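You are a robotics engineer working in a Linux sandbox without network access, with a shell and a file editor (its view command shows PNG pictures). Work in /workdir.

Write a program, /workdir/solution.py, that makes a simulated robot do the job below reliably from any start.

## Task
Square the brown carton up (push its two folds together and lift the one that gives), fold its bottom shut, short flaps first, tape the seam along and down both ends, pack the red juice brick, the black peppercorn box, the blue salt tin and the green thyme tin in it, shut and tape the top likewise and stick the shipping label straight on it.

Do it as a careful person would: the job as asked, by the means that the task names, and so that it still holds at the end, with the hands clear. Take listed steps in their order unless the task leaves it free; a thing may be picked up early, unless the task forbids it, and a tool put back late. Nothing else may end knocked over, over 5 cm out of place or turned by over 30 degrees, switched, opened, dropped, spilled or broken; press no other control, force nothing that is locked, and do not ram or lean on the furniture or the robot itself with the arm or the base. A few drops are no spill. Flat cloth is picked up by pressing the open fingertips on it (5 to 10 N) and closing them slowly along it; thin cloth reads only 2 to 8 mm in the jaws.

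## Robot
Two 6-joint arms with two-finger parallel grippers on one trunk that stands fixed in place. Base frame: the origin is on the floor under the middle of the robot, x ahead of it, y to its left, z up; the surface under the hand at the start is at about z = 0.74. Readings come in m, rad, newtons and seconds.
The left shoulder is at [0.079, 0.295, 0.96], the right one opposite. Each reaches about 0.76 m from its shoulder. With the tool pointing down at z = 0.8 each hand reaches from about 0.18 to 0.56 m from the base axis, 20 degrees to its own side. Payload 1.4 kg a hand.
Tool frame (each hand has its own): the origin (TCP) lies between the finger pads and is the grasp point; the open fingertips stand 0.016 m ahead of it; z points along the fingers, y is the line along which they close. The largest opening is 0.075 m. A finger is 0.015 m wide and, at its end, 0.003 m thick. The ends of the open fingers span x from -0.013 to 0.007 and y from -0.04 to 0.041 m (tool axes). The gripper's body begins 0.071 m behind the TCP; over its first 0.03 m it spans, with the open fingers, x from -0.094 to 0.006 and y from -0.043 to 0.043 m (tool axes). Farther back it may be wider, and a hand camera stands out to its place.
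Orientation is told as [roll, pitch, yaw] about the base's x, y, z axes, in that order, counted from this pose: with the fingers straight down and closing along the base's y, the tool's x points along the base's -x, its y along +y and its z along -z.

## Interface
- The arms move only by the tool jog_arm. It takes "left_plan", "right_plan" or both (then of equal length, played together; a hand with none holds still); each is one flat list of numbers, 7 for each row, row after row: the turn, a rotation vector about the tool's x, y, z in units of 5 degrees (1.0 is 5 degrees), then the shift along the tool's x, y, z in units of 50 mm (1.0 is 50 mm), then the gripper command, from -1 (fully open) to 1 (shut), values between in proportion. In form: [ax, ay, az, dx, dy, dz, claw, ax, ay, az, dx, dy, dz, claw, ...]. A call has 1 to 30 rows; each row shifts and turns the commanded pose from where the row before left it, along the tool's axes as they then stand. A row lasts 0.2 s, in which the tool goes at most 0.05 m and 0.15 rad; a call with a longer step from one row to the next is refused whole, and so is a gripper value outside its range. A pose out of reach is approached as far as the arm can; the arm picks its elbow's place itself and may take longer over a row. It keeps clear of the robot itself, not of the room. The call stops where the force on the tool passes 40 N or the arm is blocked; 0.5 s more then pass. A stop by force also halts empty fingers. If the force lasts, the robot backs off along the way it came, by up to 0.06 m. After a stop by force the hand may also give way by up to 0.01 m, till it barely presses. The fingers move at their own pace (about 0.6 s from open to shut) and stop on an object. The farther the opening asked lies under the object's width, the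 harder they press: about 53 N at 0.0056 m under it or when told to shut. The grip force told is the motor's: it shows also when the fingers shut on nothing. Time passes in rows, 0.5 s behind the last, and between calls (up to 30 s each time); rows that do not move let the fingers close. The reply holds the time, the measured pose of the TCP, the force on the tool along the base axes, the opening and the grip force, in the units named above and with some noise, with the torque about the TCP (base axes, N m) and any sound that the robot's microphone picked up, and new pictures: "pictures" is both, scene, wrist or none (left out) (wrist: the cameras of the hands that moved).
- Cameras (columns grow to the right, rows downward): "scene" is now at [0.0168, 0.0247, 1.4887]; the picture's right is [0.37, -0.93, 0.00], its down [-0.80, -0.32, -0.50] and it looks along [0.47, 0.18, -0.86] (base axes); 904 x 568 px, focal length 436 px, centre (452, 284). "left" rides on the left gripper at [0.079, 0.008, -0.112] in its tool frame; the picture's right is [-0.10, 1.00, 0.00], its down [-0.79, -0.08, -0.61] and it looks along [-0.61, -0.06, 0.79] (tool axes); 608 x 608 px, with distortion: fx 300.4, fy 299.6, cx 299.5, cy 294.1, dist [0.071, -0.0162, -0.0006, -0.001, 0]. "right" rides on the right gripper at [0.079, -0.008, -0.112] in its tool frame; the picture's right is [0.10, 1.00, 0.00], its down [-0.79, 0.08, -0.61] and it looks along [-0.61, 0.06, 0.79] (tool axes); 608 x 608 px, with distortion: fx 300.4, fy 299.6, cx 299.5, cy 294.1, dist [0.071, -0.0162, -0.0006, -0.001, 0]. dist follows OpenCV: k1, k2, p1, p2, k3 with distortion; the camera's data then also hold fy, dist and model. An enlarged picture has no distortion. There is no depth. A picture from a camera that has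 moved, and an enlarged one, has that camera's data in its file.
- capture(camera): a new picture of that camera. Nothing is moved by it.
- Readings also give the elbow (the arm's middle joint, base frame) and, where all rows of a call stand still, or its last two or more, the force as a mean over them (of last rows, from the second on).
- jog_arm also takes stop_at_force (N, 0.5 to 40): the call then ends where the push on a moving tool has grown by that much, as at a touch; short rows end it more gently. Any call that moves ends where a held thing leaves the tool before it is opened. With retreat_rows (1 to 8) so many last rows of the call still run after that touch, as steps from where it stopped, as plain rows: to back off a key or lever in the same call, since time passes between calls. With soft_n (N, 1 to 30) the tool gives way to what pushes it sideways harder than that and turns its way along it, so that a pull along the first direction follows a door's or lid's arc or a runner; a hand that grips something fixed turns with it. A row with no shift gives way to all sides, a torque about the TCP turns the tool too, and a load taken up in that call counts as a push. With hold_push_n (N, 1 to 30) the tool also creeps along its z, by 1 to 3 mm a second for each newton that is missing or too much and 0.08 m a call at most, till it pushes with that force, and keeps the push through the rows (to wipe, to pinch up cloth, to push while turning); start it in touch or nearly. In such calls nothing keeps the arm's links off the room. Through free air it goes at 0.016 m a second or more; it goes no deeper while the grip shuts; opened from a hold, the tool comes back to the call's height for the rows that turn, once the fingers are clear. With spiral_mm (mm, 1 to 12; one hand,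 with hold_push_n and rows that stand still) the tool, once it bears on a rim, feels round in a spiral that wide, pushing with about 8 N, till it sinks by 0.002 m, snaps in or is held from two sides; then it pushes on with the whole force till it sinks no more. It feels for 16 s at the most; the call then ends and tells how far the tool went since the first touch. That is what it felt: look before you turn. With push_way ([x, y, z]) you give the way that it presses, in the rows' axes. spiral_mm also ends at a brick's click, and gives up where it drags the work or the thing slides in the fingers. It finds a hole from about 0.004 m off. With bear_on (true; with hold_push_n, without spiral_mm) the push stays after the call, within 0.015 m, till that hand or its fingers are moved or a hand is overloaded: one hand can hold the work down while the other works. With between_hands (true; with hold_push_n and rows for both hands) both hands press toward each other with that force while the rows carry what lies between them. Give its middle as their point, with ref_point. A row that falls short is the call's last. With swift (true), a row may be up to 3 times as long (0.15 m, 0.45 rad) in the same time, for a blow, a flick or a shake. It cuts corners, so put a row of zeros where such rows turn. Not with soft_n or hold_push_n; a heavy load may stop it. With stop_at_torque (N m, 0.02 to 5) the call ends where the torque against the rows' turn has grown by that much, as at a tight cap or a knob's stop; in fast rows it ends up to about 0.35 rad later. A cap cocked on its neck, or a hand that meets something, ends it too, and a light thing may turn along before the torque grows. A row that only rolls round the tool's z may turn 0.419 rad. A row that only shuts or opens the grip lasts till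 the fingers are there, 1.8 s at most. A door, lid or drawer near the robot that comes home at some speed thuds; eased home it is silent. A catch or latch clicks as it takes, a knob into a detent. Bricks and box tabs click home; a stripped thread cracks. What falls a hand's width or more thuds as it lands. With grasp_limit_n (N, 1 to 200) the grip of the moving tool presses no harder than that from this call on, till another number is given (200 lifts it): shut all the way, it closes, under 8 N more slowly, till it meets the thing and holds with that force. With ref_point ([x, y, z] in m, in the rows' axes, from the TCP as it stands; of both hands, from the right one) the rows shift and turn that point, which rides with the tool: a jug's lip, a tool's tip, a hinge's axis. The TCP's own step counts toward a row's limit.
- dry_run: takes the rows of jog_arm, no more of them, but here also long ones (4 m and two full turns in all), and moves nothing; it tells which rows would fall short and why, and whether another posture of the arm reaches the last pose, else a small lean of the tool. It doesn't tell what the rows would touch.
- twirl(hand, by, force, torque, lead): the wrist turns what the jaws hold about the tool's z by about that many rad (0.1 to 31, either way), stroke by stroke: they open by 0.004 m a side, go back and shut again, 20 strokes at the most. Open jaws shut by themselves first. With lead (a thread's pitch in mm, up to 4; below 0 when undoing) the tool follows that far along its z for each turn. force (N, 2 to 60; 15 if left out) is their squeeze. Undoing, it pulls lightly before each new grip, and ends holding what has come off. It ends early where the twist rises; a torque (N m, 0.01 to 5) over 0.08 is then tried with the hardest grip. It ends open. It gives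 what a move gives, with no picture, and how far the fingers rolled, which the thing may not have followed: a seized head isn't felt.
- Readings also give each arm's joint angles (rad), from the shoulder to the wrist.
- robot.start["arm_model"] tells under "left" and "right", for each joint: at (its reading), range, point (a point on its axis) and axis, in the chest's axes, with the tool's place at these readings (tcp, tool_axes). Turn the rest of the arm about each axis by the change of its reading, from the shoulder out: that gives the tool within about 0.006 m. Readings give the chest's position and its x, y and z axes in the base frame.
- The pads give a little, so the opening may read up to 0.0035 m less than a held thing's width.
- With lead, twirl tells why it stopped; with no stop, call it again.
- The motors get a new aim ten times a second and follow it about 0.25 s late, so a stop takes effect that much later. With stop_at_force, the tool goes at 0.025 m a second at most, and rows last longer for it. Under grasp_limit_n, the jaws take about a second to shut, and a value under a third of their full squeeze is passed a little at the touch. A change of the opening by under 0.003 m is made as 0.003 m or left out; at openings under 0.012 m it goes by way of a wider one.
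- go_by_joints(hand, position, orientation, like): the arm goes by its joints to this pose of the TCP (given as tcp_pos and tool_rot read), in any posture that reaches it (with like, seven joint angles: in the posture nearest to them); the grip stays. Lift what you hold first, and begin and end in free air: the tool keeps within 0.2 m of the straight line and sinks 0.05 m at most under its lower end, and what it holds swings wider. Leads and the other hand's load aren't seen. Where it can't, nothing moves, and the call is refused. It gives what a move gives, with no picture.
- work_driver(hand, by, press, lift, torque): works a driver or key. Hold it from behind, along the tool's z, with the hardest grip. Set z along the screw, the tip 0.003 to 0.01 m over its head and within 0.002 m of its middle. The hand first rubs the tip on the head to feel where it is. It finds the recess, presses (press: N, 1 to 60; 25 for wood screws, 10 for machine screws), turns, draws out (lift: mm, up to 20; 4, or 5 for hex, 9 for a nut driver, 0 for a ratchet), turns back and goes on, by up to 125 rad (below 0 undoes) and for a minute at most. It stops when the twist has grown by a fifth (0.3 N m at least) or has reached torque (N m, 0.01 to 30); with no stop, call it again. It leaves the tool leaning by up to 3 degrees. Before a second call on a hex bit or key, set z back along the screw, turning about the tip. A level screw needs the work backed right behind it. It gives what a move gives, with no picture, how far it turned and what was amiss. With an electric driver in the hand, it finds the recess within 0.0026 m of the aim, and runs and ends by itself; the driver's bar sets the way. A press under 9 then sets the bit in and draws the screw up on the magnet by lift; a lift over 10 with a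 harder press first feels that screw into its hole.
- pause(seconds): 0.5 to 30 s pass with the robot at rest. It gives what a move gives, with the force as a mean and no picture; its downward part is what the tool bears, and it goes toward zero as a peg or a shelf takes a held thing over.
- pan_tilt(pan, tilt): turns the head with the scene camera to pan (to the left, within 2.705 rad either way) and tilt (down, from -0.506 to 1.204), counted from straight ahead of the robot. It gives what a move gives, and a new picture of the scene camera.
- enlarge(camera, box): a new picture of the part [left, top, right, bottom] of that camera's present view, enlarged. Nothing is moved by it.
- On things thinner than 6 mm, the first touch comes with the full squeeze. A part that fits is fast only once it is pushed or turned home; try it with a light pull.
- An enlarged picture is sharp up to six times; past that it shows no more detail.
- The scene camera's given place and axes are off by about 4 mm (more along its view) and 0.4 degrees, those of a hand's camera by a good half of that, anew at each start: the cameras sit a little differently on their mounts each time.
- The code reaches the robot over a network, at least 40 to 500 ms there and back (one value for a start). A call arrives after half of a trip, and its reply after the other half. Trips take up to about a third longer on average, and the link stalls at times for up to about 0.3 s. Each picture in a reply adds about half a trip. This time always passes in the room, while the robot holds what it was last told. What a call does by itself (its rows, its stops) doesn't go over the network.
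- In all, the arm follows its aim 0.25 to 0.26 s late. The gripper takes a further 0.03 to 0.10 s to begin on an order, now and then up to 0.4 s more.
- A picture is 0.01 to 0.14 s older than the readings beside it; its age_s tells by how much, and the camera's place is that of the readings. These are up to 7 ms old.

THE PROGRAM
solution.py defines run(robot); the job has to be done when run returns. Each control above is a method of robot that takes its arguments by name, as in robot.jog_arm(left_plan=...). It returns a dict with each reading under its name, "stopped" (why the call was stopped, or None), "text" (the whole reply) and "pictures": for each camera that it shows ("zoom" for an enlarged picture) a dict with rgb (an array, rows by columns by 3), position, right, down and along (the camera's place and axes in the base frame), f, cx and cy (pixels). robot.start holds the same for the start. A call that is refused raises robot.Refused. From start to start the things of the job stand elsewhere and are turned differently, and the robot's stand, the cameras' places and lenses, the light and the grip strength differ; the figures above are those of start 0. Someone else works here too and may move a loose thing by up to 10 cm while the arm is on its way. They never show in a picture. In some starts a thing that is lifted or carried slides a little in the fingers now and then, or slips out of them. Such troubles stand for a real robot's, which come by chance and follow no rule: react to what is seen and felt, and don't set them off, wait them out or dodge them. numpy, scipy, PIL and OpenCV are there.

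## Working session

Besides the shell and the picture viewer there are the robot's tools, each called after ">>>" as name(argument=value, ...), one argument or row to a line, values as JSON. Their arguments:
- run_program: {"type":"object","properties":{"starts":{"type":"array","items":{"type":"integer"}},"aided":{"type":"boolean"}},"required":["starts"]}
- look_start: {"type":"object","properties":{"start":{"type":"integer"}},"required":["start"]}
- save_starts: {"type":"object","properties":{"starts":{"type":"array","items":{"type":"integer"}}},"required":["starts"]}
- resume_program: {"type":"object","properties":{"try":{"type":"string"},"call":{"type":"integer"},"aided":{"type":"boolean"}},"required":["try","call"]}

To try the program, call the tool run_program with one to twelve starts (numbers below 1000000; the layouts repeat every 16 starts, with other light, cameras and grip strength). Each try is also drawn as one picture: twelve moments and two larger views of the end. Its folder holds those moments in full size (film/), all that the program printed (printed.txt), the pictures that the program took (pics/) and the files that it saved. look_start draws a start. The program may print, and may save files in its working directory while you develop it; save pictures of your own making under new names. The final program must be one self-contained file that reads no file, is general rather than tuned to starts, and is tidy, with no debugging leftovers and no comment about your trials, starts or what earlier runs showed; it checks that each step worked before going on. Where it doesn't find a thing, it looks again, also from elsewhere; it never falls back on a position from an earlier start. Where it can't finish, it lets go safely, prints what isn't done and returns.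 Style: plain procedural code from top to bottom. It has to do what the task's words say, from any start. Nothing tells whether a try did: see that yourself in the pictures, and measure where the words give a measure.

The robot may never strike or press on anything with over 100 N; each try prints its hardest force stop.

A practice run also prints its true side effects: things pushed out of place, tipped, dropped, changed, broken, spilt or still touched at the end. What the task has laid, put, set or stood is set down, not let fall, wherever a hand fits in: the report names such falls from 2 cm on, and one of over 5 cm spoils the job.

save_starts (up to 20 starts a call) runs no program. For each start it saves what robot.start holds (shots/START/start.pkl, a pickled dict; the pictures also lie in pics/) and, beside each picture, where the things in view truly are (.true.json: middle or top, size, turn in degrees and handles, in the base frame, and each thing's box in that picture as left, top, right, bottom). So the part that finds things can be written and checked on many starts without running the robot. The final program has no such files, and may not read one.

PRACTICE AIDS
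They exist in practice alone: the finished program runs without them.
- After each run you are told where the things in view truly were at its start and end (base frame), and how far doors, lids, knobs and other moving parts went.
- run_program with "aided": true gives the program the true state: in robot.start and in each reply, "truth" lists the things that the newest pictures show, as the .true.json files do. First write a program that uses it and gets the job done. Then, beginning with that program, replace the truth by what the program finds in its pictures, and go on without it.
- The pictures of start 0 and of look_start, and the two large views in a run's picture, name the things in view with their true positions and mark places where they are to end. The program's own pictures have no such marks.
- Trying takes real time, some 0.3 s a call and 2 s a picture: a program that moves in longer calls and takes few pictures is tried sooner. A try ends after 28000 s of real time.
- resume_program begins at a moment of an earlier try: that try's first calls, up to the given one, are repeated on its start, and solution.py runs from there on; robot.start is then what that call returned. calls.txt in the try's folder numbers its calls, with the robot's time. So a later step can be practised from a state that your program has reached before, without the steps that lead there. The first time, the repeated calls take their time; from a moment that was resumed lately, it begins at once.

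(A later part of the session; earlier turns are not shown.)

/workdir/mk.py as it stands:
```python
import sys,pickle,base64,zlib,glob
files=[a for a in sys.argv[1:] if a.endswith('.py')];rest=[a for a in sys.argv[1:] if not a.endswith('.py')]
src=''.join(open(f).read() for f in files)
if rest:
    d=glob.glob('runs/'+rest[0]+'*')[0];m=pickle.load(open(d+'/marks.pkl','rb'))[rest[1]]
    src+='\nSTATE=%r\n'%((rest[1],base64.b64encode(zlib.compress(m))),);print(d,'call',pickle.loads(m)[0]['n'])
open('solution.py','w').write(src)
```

```bash
cd /workdir && ls && wc -l src/*.py && cat b.sh && ls runs | tail -20
```

```text
b.sh
cal.pkl
dev.py
dg.sh
dv.py
e1.py
e_.py
ed.py
fl2.py
fl_.py
g88_107.jpg
g88_111.jpg
g89_107.jpg
g89_111.jpg
gun0.py
job1.py
job1_old.py
l.sh
label1.py
last.sh
lg.sh
lib2.py
ll.sh
log.txt
m.png
m.sh
marks.pkl
mk.py
mm.sh
mock.py
mont.py
o.py
off.py
old
p1.py
p2.py
pack1.py
pics
pr2_.py
pr3_.py
pr_.py
q.sh
r.sh
rl.sh
runs
see1.py
shots
solution.py
sq.sh
src
st1.py
start0
t1.py
t10.py
t11.py
t12.py
t13.py
t14.py
t15.py
t16.py
t17.py
t2.py
t2_.py
t3.py
t4.py
t5.py
t6.py
t7.py
t8.py
t_.py
tab.py
tape1.py
tr.sh
v
x16.py
x17.py
x20.py
x21.py
x30.py
x31.py
x32.py
x33.out
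x33.py
x34.py
x35.py
x36.py
x37.py
x38.py
   311 src/a_arm.py
   134 src/b_see.py
   176 src/c_find.py
   262 src/d_square.py
    67 src/e_gun.py
   209 src/f_fold.py
   110 src/g_tape.py
   179 src/h_pack.py
    52 src/i_label.py
    69 src/i_room.py
    41 src/j_run.py
    49 src/z_dev.py
  1659 total
# b.sh [last step] [run mark]
L=${1:-99}; [ $# -gt 0 ] && shift; python mk.py src/*.py "$@"; sed -i "s/^LAST = 99/LAST = $L/" solution.py; python -m pyflakes solution.py 2>/dev/null; python -c "import solution"
107_start80
107_start81
107_start83
107_start84
107_start85
107_start86
107_start87
107_start91
107_start92
107_start93
107_start94
107_start95
108_start8
109_start1
110_start1
111_start82
111_start88
111_start89
112_start89
113_start89
```

```bash
cd /workdir && cat src/a_arm.py
```

```text
import itertools
import re
import cv2
import numpy as np
from scipy.spatial.transform import Rotation
HANDS = ('left', 'right')
OTHER = {'left': 'right', 'right': 'left'}
TABLE = 0.74
D = np.pi / 180
S = {}
class Failed(Exception): pass
def V(*a): return np.array(a, float)
X, Y, Z = np.eye(3)
DOWN = np.diag([-1., 1., -1.])
def norm(v): return np.linalg.norm(v, axis=-1)
def unit(v): return np.asarray(v, float) / norm(v)[..., None]
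def expm(w): return cv2.Rodrigues(np.asarray(w, float))[0]
def logm(R): return Rotation.from_matrix(R).as_rotvec()
def rx(a): return expm(X * a)
def ry(a): return expm(Y * a)
def rz(a): return expm(Z * a)
def wrap(a): return (a + np.pi) % (2 * np.pi) - np.pi
def heading(v): return np.arctan2(v[1], v[0])
def level(a): return V(np.cos(a), np.sin(a), 0)
def axes(z, x):
    z = unit(z); x = unit(np.asarray(x, float) - np.dot(x, z) * z)
    return np.column_stack([x, np.cross(z, x), z])
def frame(R, p):
    T = np.eye(4); T[:3, :3] = R; T[:3, 3] = p
    return T
def inv(T): return frame(T[:3, :3].T, -T[:3, :3].T @ T[:3, 3])
def at(T, *p): return np.asarray(p[0] if len(p) == 1 else p, float) @ T[:3, :3].T + T[:3, 3]
def shifted(T, d): return frame(T[:3, :3], T[:3, 3] + d)
def between(a, b, t): return frame(a[:3, :3] @ expm(logm(a[:3, :3].T @ b[:3, :3]) * t), a[:3, 3] + (b[:3, 3] - a[:3, 3]) * t)
# ---- the arms; a pose is the frame of the fingertips
BASE = {'left': V(0.06, 0.3, 0.96), 'right': V(0.06, -0.3, 0.96)}
UPPER, FORE, FORE_BEND, LINK = 0.264, np.hypot(0.245, 0.06), np.arctan2(0.06, 0.245), 0.074
TCP = V(0, 0, -0.016)
WRIST = V(-0.044, 0, -0.1823)
LOW = V(-2.58, -1.535, 0.035, -1.535, -1.535, -2.059)
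HIGH = V(2.58, 2.059, 3.054, 1.535, 1.535, 2.059)
STIFF = V(80, 80, 80, 10, 10, 10)
SAG = 0.12
S['fix'] = {h: np.zeros(24) for h in HANDS}
def dot(a, b): return np.sum(a * b, -1)
def ideal_joints(hand, T):
    T = np.asarray(T); x, z = T[..., :3, 0], T[..., :3, 2]
    w = T[..., :3, 3] + T[..., :3, :3] @ WRIST - BASE[hand]
    turn = np.arctan2(w[..., 1], w[..., 0])
    out = np.stack([np.cos(turn), np.sin(turn), 0 * turn], -1)
    swing = np.arcsin(np.clip(dot(z, np.cross(Z, out)), -1, 1))
    dip = np.arctan2(-z[..., 2], dot(z, out))
    r, h = dot(w, out) - 0.02 - LINK * np.cos(dip), w[..., 2] + LINK * np.sin(dip)
    d = np.hypot(r, h)
    bend = np.arccos(np.clip((d * d - UPPER ** 2 - FORE ** 2) / (2 * UPPER * FORE), -1, 1))
    shoulder = np.arctan2(r, h) - np.arctan2(FORE * np.sin(bend), UPPER + FORE * np.cos(bend))
    x0 = -np.sin(dip)[..., None] * out - np.cos(dip)[..., None] * Z
    q = np.stack([turn, shoulder, bend + FORE_BEND, wrap(dip + np.pi / 2 - shoulder - bend - FORE_BEND), swing, np.arctan2(dot(np.cross(x0, x), z), dot(x0, x))], -1)
    return q, d
def ideal_links(hand, q):
    q = np.asarray(q, float)[..., None]; c, s = np.cos, np.sin
    out = c(q[..., 0, :]) * X + s(q[..., 0, :]) * Y
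    lean = lambda a: s(a) * out + c(a) * Z
    a = q[..., 1, :] + q[..., 2, :]; b = a + q[..., 3, :]
    shoulder = BASE[hand] + 0.02 * out
    elbow = shoulder + UPPER * lean(q[..., 1, :])
    f = elbow + FORE * lean(a - FORE_BEND); w = f + LINK * lean(b)
    z = lean(b) * c(q[..., 4, :]) + np.cross(Z, out) * s(q[..., 4, :]); x0 = lean(b + np.pi / 2)
    x = x0 * c(q[..., 5, :]) + np.cross(z, x0) * s(q[..., 5, :])
    T = np.zeros(q.shape[:-2] + (4, 4)); T[..., 3, 3] = 1
    T[..., :3, :3] = np.stack([x, np.cross(z, x), z], -1); T[..., :3, 3] = w - T[..., :3, :3] @ WRIST
    balls = [shoulder + (elbow - shoulder) * t for t in (0.5, 0.75, 1)] + [f - t * lean(a) for t in (0.22, 0.16, 0.11, 0.055, 0)] + [w - 0.062 * x0, (w + f) / 2 - 0.03 * x0]
    return T, np.stack(balls, -2)
ARM_RADII = V(0.06, 0.06, 0.05, 0.08, 0.045, 0.042, 0.04, 0.044, 0.04, 0.034)
def nudge(x): return frame(expm(x[:3]), x[3:])
def slack(q, fix):
    """How far the joints truly stand from their readings: a fixed part and the sag under the arm's weight."""
    a = q[..., 1] + q[..., 2]; b = a + q[..., 3]
    wrist = 1.1 * np.sin(b); elbow = wrist + 4.4 * np.sin(a - FORE_BEND)
    load = np.stack([0 * a, elbow + 7.8 * np.sin(q[..., 1]), elbow, wrist, 0.43 * np.cos(b) * np.sin(q[..., 4]), 0 * a], -1)
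    return fix[:6] + (SAG + fix[6:12]) * load / STIFF
def seat(hand, fix): return shifted(nudge(fix[12:18]), BASE[hand] - expm(fix[12:15]) @ BASE[hand])
def links(hand, q, fix=None):
    """True poses for joint readings, and the middles of the balls that cover the arm."""
    fix = S['fix'][hand] if fix is None else fix; q = np.asarray(q, float)
    T, arm = ideal_links(hand, q + slack(q, fix)); B = seat(hand, fix)
    return B @ T, at(B, arm)
def fk(hand, q): return links(hand, q)[0]
def ik(hand, T):
    """Joint readings for true poses, and how far (rad) they keep from the arm's limits."""
    q, d = ideal_joints(hand, inv(seat(hand, S['fix'][hand])) @ np.asarray(T)); q = q - slack(q - slack(q, S['fix'][hand]), S['fix'][hand])
    return q, np.minimum(np.minimum(q - LOW, HIGH - q).min(-1), (UPPER + FORE - d) * 10)
FINGER = np.array([(0.002, 0.001, -0.003, 0.003), (-0.008, 0.001, -0.003, 0.003), (0.001, 0.002, -0.016, 0.004), (-0.014, 0.002, -0.016, 0.004), (0, 0.003, -0.031, 0.005), (-0.022, 0.003, -0.031, 0.005),
                   (-0.002, 0.007, -0.051, 0.008), (-0.02, 0.007, -0.051, 0.008), (-0.038, 0.007, -0.051, 0.008), (-0.058, 0.009, -0.066, 0.01), (-0.006, 0.014, -0.076, 0.014), (-0.04, 0.014, -0.076, 0.014), (-0.078, 0.012, -0.079, 0.013)])
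PALM = np.array([(-0.044, 0, -0.182, 0.033), (-0.044, 0, -0.146, 0.031), (0.085, 0, -0.138, 0.02), (0.055, 0, -0.143, 0.013), (0.033, 0, -0.145, 0.012), (0.01, 0, -0.147, 0.012)]
                + [(x, y, -0.103, 0.017) for x in (-0.078, -0.044, -0.01) for y in (-0.028, 0, 0.028)])
def hand_balls(width, held=None):
    one = FINGER + V(0, width / 2, 0, 0)
    return np.vstack([np.stack([one, one * V(1, -1, 1, 1)], 1).reshape(-1, 4), PALM] + ([] if held is None else [held]))
def balls(hand, q, width=None, fix=None):
    T, arm = links(hand, q, fix)
    b = hand_balls(S['width'][hand] if width is None else width, S['held'][hand] if fix is None else None)
    return np.concatenate([b[:, :3] @ np.swapaxes(T[..., :3, :3], -1, -2) + T[..., None, :3, 3], arm], -2), np.r_[b[:, 3], ARM_RADII]
def carry(hand, T, b): S['held'][hand] = None if b is None else np.column_stack([at(T, b[:, :3]), b[:, 3]])
def box(T, *size): return T, V(*size) / 2
def box_gap(b, P):
    d = np.abs((P - b[0][..., None, :3, 3]) @ b[0][..., :3, :3]) - b[1]
    return norm(np.maximum(d, 0)) + np.minimum(d.max(-1), 0)
# The robot keeps its arms out of this box, as they stand by their readings.
BODY = box(frame(np.eye(3), (0, 0, 0.8)), 0.318, 0.876, 0.19)
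AS_READ = np.r_[np.zeros(6), np.full(6, -SAG), np.zeros(12)]
def off_body(hand, q, width=None):
    P, r = balls(hand, q, width, AS_READ)
    return (box_gap(BODY, P) - r).min(-1)
def gap(hand, q, width=None, touch=(), skip=(), tips=16, other=None, carton=None):
    """The least room (m) round the arm. The fingertips may touch the things in touch; those in skip don't count."""
    P, r = balls(hand, q, width); least = np.full(P.shape[:-2], 1.0)
    for name, boxes in {**S['things'], **({'carton': carton} if carton else {})}.items():
        if name in skip: continue
        k = tips if name in touch else 0
        for b in boxes: least = np.minimum(least, (box_gap(b, P[..., k:, :]) - r[k:]).min(-1))
    if 'arm' not in skip:
        O, o = balls(OTHER[hand], np.reshape([joints(OTHER[hand]), S['aim'][OTHER[hand]]] if other is None else other, (-1, 6))); O, o = O.reshape(-1, 3), np.tile(o, len(O))
        d2 = dot(P, P)[..., None] + dot(O, O) - 2 * P @ O.T
        least = np.minimum(least, (np.sqrt(np.maximum(d2, 0)) - r[:, None] - o).min((-1, -2)) - S['apart'])
    n = len(r) - len(ARM_RADII)
    own = norm(P[..., :n, None, :] - P[..., None, n:n + 3, :]) - r[:n, None] - 0.05; shoulders = norm(P[..., :n, None, :] - np.array(list(BASE.values()))) - r[:n, None] - 0.068
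    return np.min([least, own.min((-1, -2)), shoulders.min((-1, -2)), off_body(hand, q, width)], 0)
def jacobian(hand, q, point=V(0, 0, 0)):
    T = fk(hand, q + 1e-4 * np.vstack([np.zeros(6), np.eye(6)]))
    p = T[:, :3, 3] + T[:, :3, :3] @ point
    return np.hstack([p[1:] - p[0], logm(T[1:, :3, :3] @ T[0, :3, :3].T)]).T / 1e-4
def give(hand, q, force, point=V(0, 0, 0)):
    """How far the soft joints yield while the hand pushes with this force, short of where the robot deems the arm blocked."""
    J = jacobian(hand, q, point)[:3]; yielded = J.T @ force / STIFF
    return yielded * min(1, 0.1 / (norm(J @ yielded) + 1e-9))
def droop(hand, Q):
    """How far the joints yield under what the hand holds."""
    return np.array([give(hand, q, *S['load'][hand]) if S['load'][hand] else 0 * q for q in Q])
def felt(hand, point=V(0, 0, 0)):
    q = joints(hand)
    return np.linalg.lstsq(jacobian(hand, q, point)[:3].T / STIFF[:, None], S['aim'][hand] - q, rcond=None)[0]
# ---- calls
def reading(hand):
    r = S['last']; R = Rotation.from_euler('xyz', r[hand + '_tool_rot']).as_matrix() @ DOWN
    return frame(R, r[hand + '_tcp_pos'] - R @ TCP)
def pose(hand): return fk(hand, joints(hand))
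def tip(hand): return pose(hand)[:3, 3]
def joints(hand): return ideal_joints(hand, reading(hand))[0]
def opening(hand): return S['last'][hand + '_opening']
def begin(robot):
    S.update(robot=robot, last=robot.start, n=0, apart=0.005, missed=[], busy=[], heard='', adrift=set(), held={h: None for h in HANDS}, load={h: None for h in HANDS}, taken={h: None for h in HANDS}, rng=np.random.default_rng(0), head=np.zeros(6), at={}, kind={}, taped=np.zeros(2, bool))
    S['mount'] = {h: inv(reading(h)) @ camera_frame(robot.start['pictures'][h]) for h in HANDS if h in robot.start['pictures']}; S['size'] = 904, 568
    S['aim'], S['sent'] = [{h: joints(h) for h in HANDS} for _ in range(2)]
    S['width'] = {h: min(opening(h), 0.075) for h in HANDS}
    S['things'] = {'table': [box(frame(np.eye(3), (0.5, 0, TABLE - 0.1)), 3, 3, 0.2)], 'plate': [box(frame(np.eye(3), (0, 0, 0.87)), 0.314, 0.82, 0.05)],
                   'mast': [box(frame(np.eye(3), (-0.04, 0, 1.25)), 0.08, 0.08, 0.7)]}
def call(name, **kw):
    S['n'] += 1  # dev
    try: r = getattr(S['robot'], name)(**kw)
    except S['robot'].Refused as error: raise Failed('the robot refuses: %s' % error)
    if 'left_tcp_pos' in r: S['last'] = r
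    S['heard'] += ' '.join(re.findall('heard:(.*)', r['text']))
    truth()  # dev
    return r
def note(hand, sent): S['sent'][hand] = sent; S['aim'][hand] = sent - droop(hand, [sent - droop(hand, [sent])[0]])[0]
def play(ways, speed=0.24, widths=None, rest=0, **kw):
    """Send the arms' aims through lists of joint angles of equal length."""
    S['width'].update(widths or {})
    ways = {h: np.vstack([S['sent'][h], np.clip(w + droop(h, w), LOW + V(0, 0, 0.4, 0, 0, 0) + 0.02, HIGH - 0.02)]) for h, w in ways.items()}
    n = len(next(iter(ways.values()))); fine = np.linspace(0, n - 1, 8 * n - 7)
    along = lambda w, t: np.stack([np.interp(t, np.arange(n), c) for c in w.T], -1)
    cost = np.full(len(fine) - 1, 1e-6)
    for h, w in ways.items():
        Q = along(w, fine); T = fk(h, Q)
        turn = norm(logm(np.swapaxes(T[:-1, :3, :3], 1, 2) @ T[1:, :3, :3]))
        cost = np.max([cost, norm(np.diff(T[:, :3, 3] + T[:, :3, :3] @ TCP, axis=0)) / 0.2 / speed, turn / min(0.14, speed * 1.2), np.abs(np.diff(Q, axis=0)).max(1) / 0.2], 0)
    total = np.r_[0, np.cumsum(cost)]
    times = np.r_[np.interp(np.linspace(0, total[-1], int(np.ceil(total[-1] * 1.03)) + 1), total, fine), [n - 1] * rest]
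    ways = {h: along(w, times) for h, w in ways.items()}
    for i in range(0, len(times) - 1, 30):
        plans = {}
        for h, w in ways.items():
            T = ideal_links(h, w[i:i + 31])[0] @ frame(np.eye(3), TCP); step = np.linalg.inv(T[:-1]) @ T[1:]
            claw = np.full(len(step), np.clip(1 - S['width'][h] / 0.0375, -1, 1))
            plans[h + '_plan'] = np.column_stack([logm(step[:, :3, :3]) / (5 * D), step[:, :3, 3] / 0.05, claw]).ravel().tolist()
        r = call('jog_arm', **plans, **kw)
        for h, w in ways.items(): note(h, w[i:i + 31][-1])
        extra = [l for l in r['text'].split('\n') if not l.startswith(('t:', 'left_', 'right_', 'chest', 'head', 'stops so far', 'left joints', 'right joints'))]  # dev
        P('#%d t=%.1f' % (S['n'], r['t']), ' | '.join('%s p=%s F=%s o=%.4f' % (h[0], tip(h), np.round(felt(h), 1), opening(h)) for h in ways), *extra)  # dev
        if r['stopped'] or 'out of reach' in r['text']:
            P('!!', r['stopped'], *[(np.round(w[i], 2), np.round(w[min(i + int(re.search(r'row (\d+)', r['stopped'] or r['text'])[1]), len(w) - 1)], 2), np.round(joints(h), 2), r[h + '_joint angles']) for h, w in ways.items() if r['stopped']])  # dev
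            bearing = {h: [S['aim'][h]] for h in HANDS if h not in ways and norm(felt(h)) > 3}
            row = min(i + int(re.search(r'row (\d+)', r['stopped'] or r['text'])[1]), len(times) - 1)
            for h in HANDS if r['stopped'] else ways: note(h, joints(h) if r['stopped'] else ways[h][row - ("robot's body" in r['text'])]); S['adrift'].add(h)
            P('   ft', *[S['last'][h + '_ft_force'] for h in HANDS])  # dev
            if 'left the tool' in r['text'] and all(S['held'][h] is None for h in ways):
                if bearing: play(bearing)
                return play({h: w[row:] for h, w in ways.items()}, speed, **kw)
            short = re.search(r'short by ([\d.]+) m and ([\d.]+) rad', r['text'])
            if r['stopped'] or not short or float(short[1]) > 0.01 or float(short[2]) > 0.15:
                S['apart'] += 0.008 * ('other arm' in r['text'])
                raise Failed(r['stopped'] or 'out of reach')
            return play({h: w[row + 1:] for h, w in ways.items()}, speed, **kw) if row + 1 < len(times) else r
    return r
def line(hand, poses, start=None, step=0.012):
    """Joint angles along straight lines through the poses."""
    way, a = [], fk(hand, S['aim'][hand]) if start is None else start
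    for b in poses:
        n = int(max(norm(b[:3, 3] - a[:3, 3]) / step, norm(logm(a[:3, :3].T @ b[:3, :3])) / 0.08)) + 1
        way += [between(a, b, (k + 1) / n) for k in range(n)]; a = b
    q, m = ik(hand, way)
    if m.min() < 0: P('UNREACHABLE', hand, q[m.argmin()], m.min())  # dev
    return q
def go(hand, *poses, speed=0.1, width=None, **kw):
    return play({hand: line(hand, poses)}, speed, None if width is None else {hand: width}, **kw)
def jaws(hand, width, **kw): return play({hand: [S['aim'][hand]]}, widths={hand: width}, **kw)
def bear(hand, T, force=0 * Z, point=0 * Z):
    """The aims with which the hand stands at these poses while it pushes with these forces, or with less where the aims would lie in the robot's body."""
    q = ik(hand, np.reshape(T, (-1, 4, 4)))[0]; aims = [a + np.outer(np.linspace(1, 0.4, 7), give(hand, a, f, point)) for a, f in zip(q, np.broadcast_to(force, (len(q), 3)))]
    return [Q[np.minimum(off_body(hand, Q), 0.004).argmax()] for Q in aims]
def push(hand, T, force, speed=0.06, point=0 * Z, **kw): return play({hand: bear(hand, T, force, point)}, speed, **kw)
def servo(hand, T, times=2, speed=0.06, limit=15):
    """Go to a pose, making up for what the joints lag, with no more than this force."""
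    goal = ik(hand, T)[0]; off = S['aim'][hand] - joints(hand)
    for i in range(times):
        if i: off = S['aim'][hand] - goal + 0.9 * (goal - joints(hand))
        force = norm(np.linalg.lstsq(jacobian(hand, goal)[:3].T / STIFF[:, None], off, rcond=None)[0])
        play({hand: [goal + off * min(1, limit / (force + 1e-9))]}, speed)
def route(hand, a, b, room=0.025, **kw):
    """A free way through joint space from a to b; near its ends it may be as tight as they are."""
    ends = gap(hand, np.array([a, b]), **kw); rng = S['rng']
    def free(u, v):
        Q = np.linspace(u, v, int(np.abs(u - v).max() / 0.04) + 2)
        need = np.minimum(room, np.minimum(ends[0] - 0.002 + 0.05 * norm(Q - a), ends[1] - 0.002 + 0.05 * norm(Q - b)))
        return (gap(hand, Q, **kw) >= need).all()
    if free(a, b): return [b]
    trees = [[(a, None)], [(b, None)]]
    def trace(node): return [] if node is None else trace(node[1]) + [node[0]]
    for k in range(1200):
        one, two = trees[k % 2], trees[1 - k % 2]
        goal = np.clip(a + (b - a) * rng.random() + rng.normal(size=6) * rng.choice([0.2, 0.5, 1.0]) + V(0, -0.2, 0, 0, 0, 0), LOW + V(0.1, 0.8, 0.7, 0.1, 0.3, 0.1), HIGH - V(0.1, 0.1, 0.3, 0.1, 0.3, 0.1))
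        near = min(one, key=lambda n: norm(n[0] - goal)); q = near[0] + (goal - near[0]) * min(1, 0.5 / norm(goal - near[0]))
        if not free(near[0], q): continue
        one.append((q, near)); meet = min(two, key=lambda n: norm(n[0] - q))
        if free(q, meet[0]):
            way = trace(one[-1]) + trace(meet)[::-1]; way = way[::-1] if k % 2 else way
            for _ in range(30):
                way = [p for u, v in zip(way, way[1:]) for p in ([u, (u + v) / 2] if len(way) < 6 else [u])] + [b]
                i, j = sorted(rng.choice(len(way), 2, replace=False))
                if j > i + 1 and free(way[i], way[j]): way = way[:i + 1] + way[j:]
            return way[1:]
    if room > 0.005: return route(hand, a, b, room / 2.5, **kw)
    P('TROUBLE route', np.round(a, 2), np.round(b, 2), ends, why(hand, fk(hand, np.array([a, b])), 0.02, **kw), [f.name for f in __import__('traceback').extract_stack()[-5:-2]])  # dev
    raise Failed('no free way for the %s hand' % hand)
def travel(hand, goal, width=None, speed=0.24, **kw):
    q = ik(hand, goal)[0] if np.ndim(goal) == 2 else goal
    wide = max(S['width'][hand], width or 0) if width is None or norm(q - S['aim'][hand]) < 0.8 else width
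    play({hand: route(hand, S['aim'][hand], q, width=wide, **kw)}, speed, None if width is None else {hand: width})
    if hand in S['adrift']: settle(hand, S['sent'][hand]); S['adrift'].remove(hand)
def settle(hand, q):
    """Tell the robot outright where the hand is to stand, as rows only say how it moves."""
    T = ideal_links(hand, q)[0]; turn = Rotation.from_matrix(T[:3, :3] @ DOWN).as_euler('xyz')
    call('go_by_joints', hand=hand, position=at(T, TCP).tolist(), orientation=turn.tolist(), like=list(S['last'][hand + '_joint angles'])); note(hand, q)
    P('sync', hand, np.round(felt(hand), 1), S['last']['t'], S['last']['text'][:150])  # dev
def ways(make, *ranges):
    """The lists of poses that make gives for all settings, and a small price for those that come later in their ranges."""
    index = list(itertools.product(*[range(len(r)) for r in ranges]))
    WHICH.append([[r[i] for r, i in zip(ranges, k)] for k in index])  # dev
    return np.array([make(*[r[i] for r, i in zip(ranges, k)]) for k in index]), np.sum(index, 1) * 3e-4, WHICH[-1]
def pick(hand, T, options, enough=0.02, force=None, **kw):
    """The best of these ways, laid into the frame T, and its room and reach as a share of enough; a force must not bend the wrist too far."""
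    poses = T @ options[0]; q, m = ik(hand, poses)
    score = np.minimum(m.min(1) * 0.1, (1.5 - np.abs(np.diff(q, axis=1)).max((1, 2), initial=0)) * 0.1); ok = score > 0
    if ok.any(): score[ok] = np.minimum(score[ok], gap(hand, q[ok], **kw).min(1))
    if force is not None: score[ok] = np.minimum(score[ok], [0.07 * (0.22 - norm(force @ jacobian(hand, Q[len(Q) // 2])[:3] / STIFF)) for Q in q[ok]])
    score = np.minimum(score, enough) - ~ok; k = (score - options[1]).argmax()
    if not S.get('quiet'): P('  chose', hand, options[2][k], round(score[k], 4), why(hand, poses[k], enough, **kw))  # dev
    return poses[k], score[k] / enough
def aim_axes(lean, toward, camera):
    """Fingers tilted by lean from straight down toward a heading, with the camera on the side of another heading."""
    return expm(level(toward - np.pi / 2) * lean) @ rz(camera + np.pi) @ DOWN
def tool(lean, toward, camera, *p):
    """A pose with the fingers tilted from straight down toward a heading, and the camera so far round from that heading, in degrees."""
    return frame(aim_axes(lean * D, toward * D, (toward + camera) * D), p[0] if len(p) == 1 else p)
def place(x, y, turn): return frame(rz(turn), V(x, y, TABLE))
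CORNERS = np.array(list(itertools.product((-1, 1), repeat=3)), float)
GRID = np.array(list(itertools.product(np.linspace(-1, 1, 7), np.linspace(-1, 1, 5), [0])))
def clearance(boxes, own='carton'):
    """The least room between these boards and the other things."""
    P = np.vstack([at(T, GRID * half) for T, half in boxes])
    others = [b for name, group in S['things'].items() if name != own for b in group[name == 'table':]]
    O = np.vstack([at(T, CORNERS * half) for T, half in others])
    return min([box_gap(b, P).min() for b in others] + [box_gap(b, O).min() for b in boxes])
def inside(P):
    """How far these points keep from the table's edges."""
    return (TOP[1][:2] - np.abs(at(inv(S['at']['table']), P)[..., :2])).min()
def search(rate, choices, prices):
    """The choice with the best rating less its price; a rating is 1 at most."""
    best = -np.inf, None
    quiet = S.get('quiet'); S['quiet'] = True  # dev
    for k in np.argsort(prices):
        if 1 - prices[k] <= best[0]: break
        worst = 1
        for r in rate(choices[k]):
            worst = min(worst, r)
            if worst - prices[k] <= best[0]: break
        else: best = worst - prices[k], choices[k], worst
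    S['quiet'] = quiet  # dev
    if not quiet: P('  search', np.round(best[2], 2), 'price %.2f' % (best[2] - best[0]))  # dev
    return best[1:]
```

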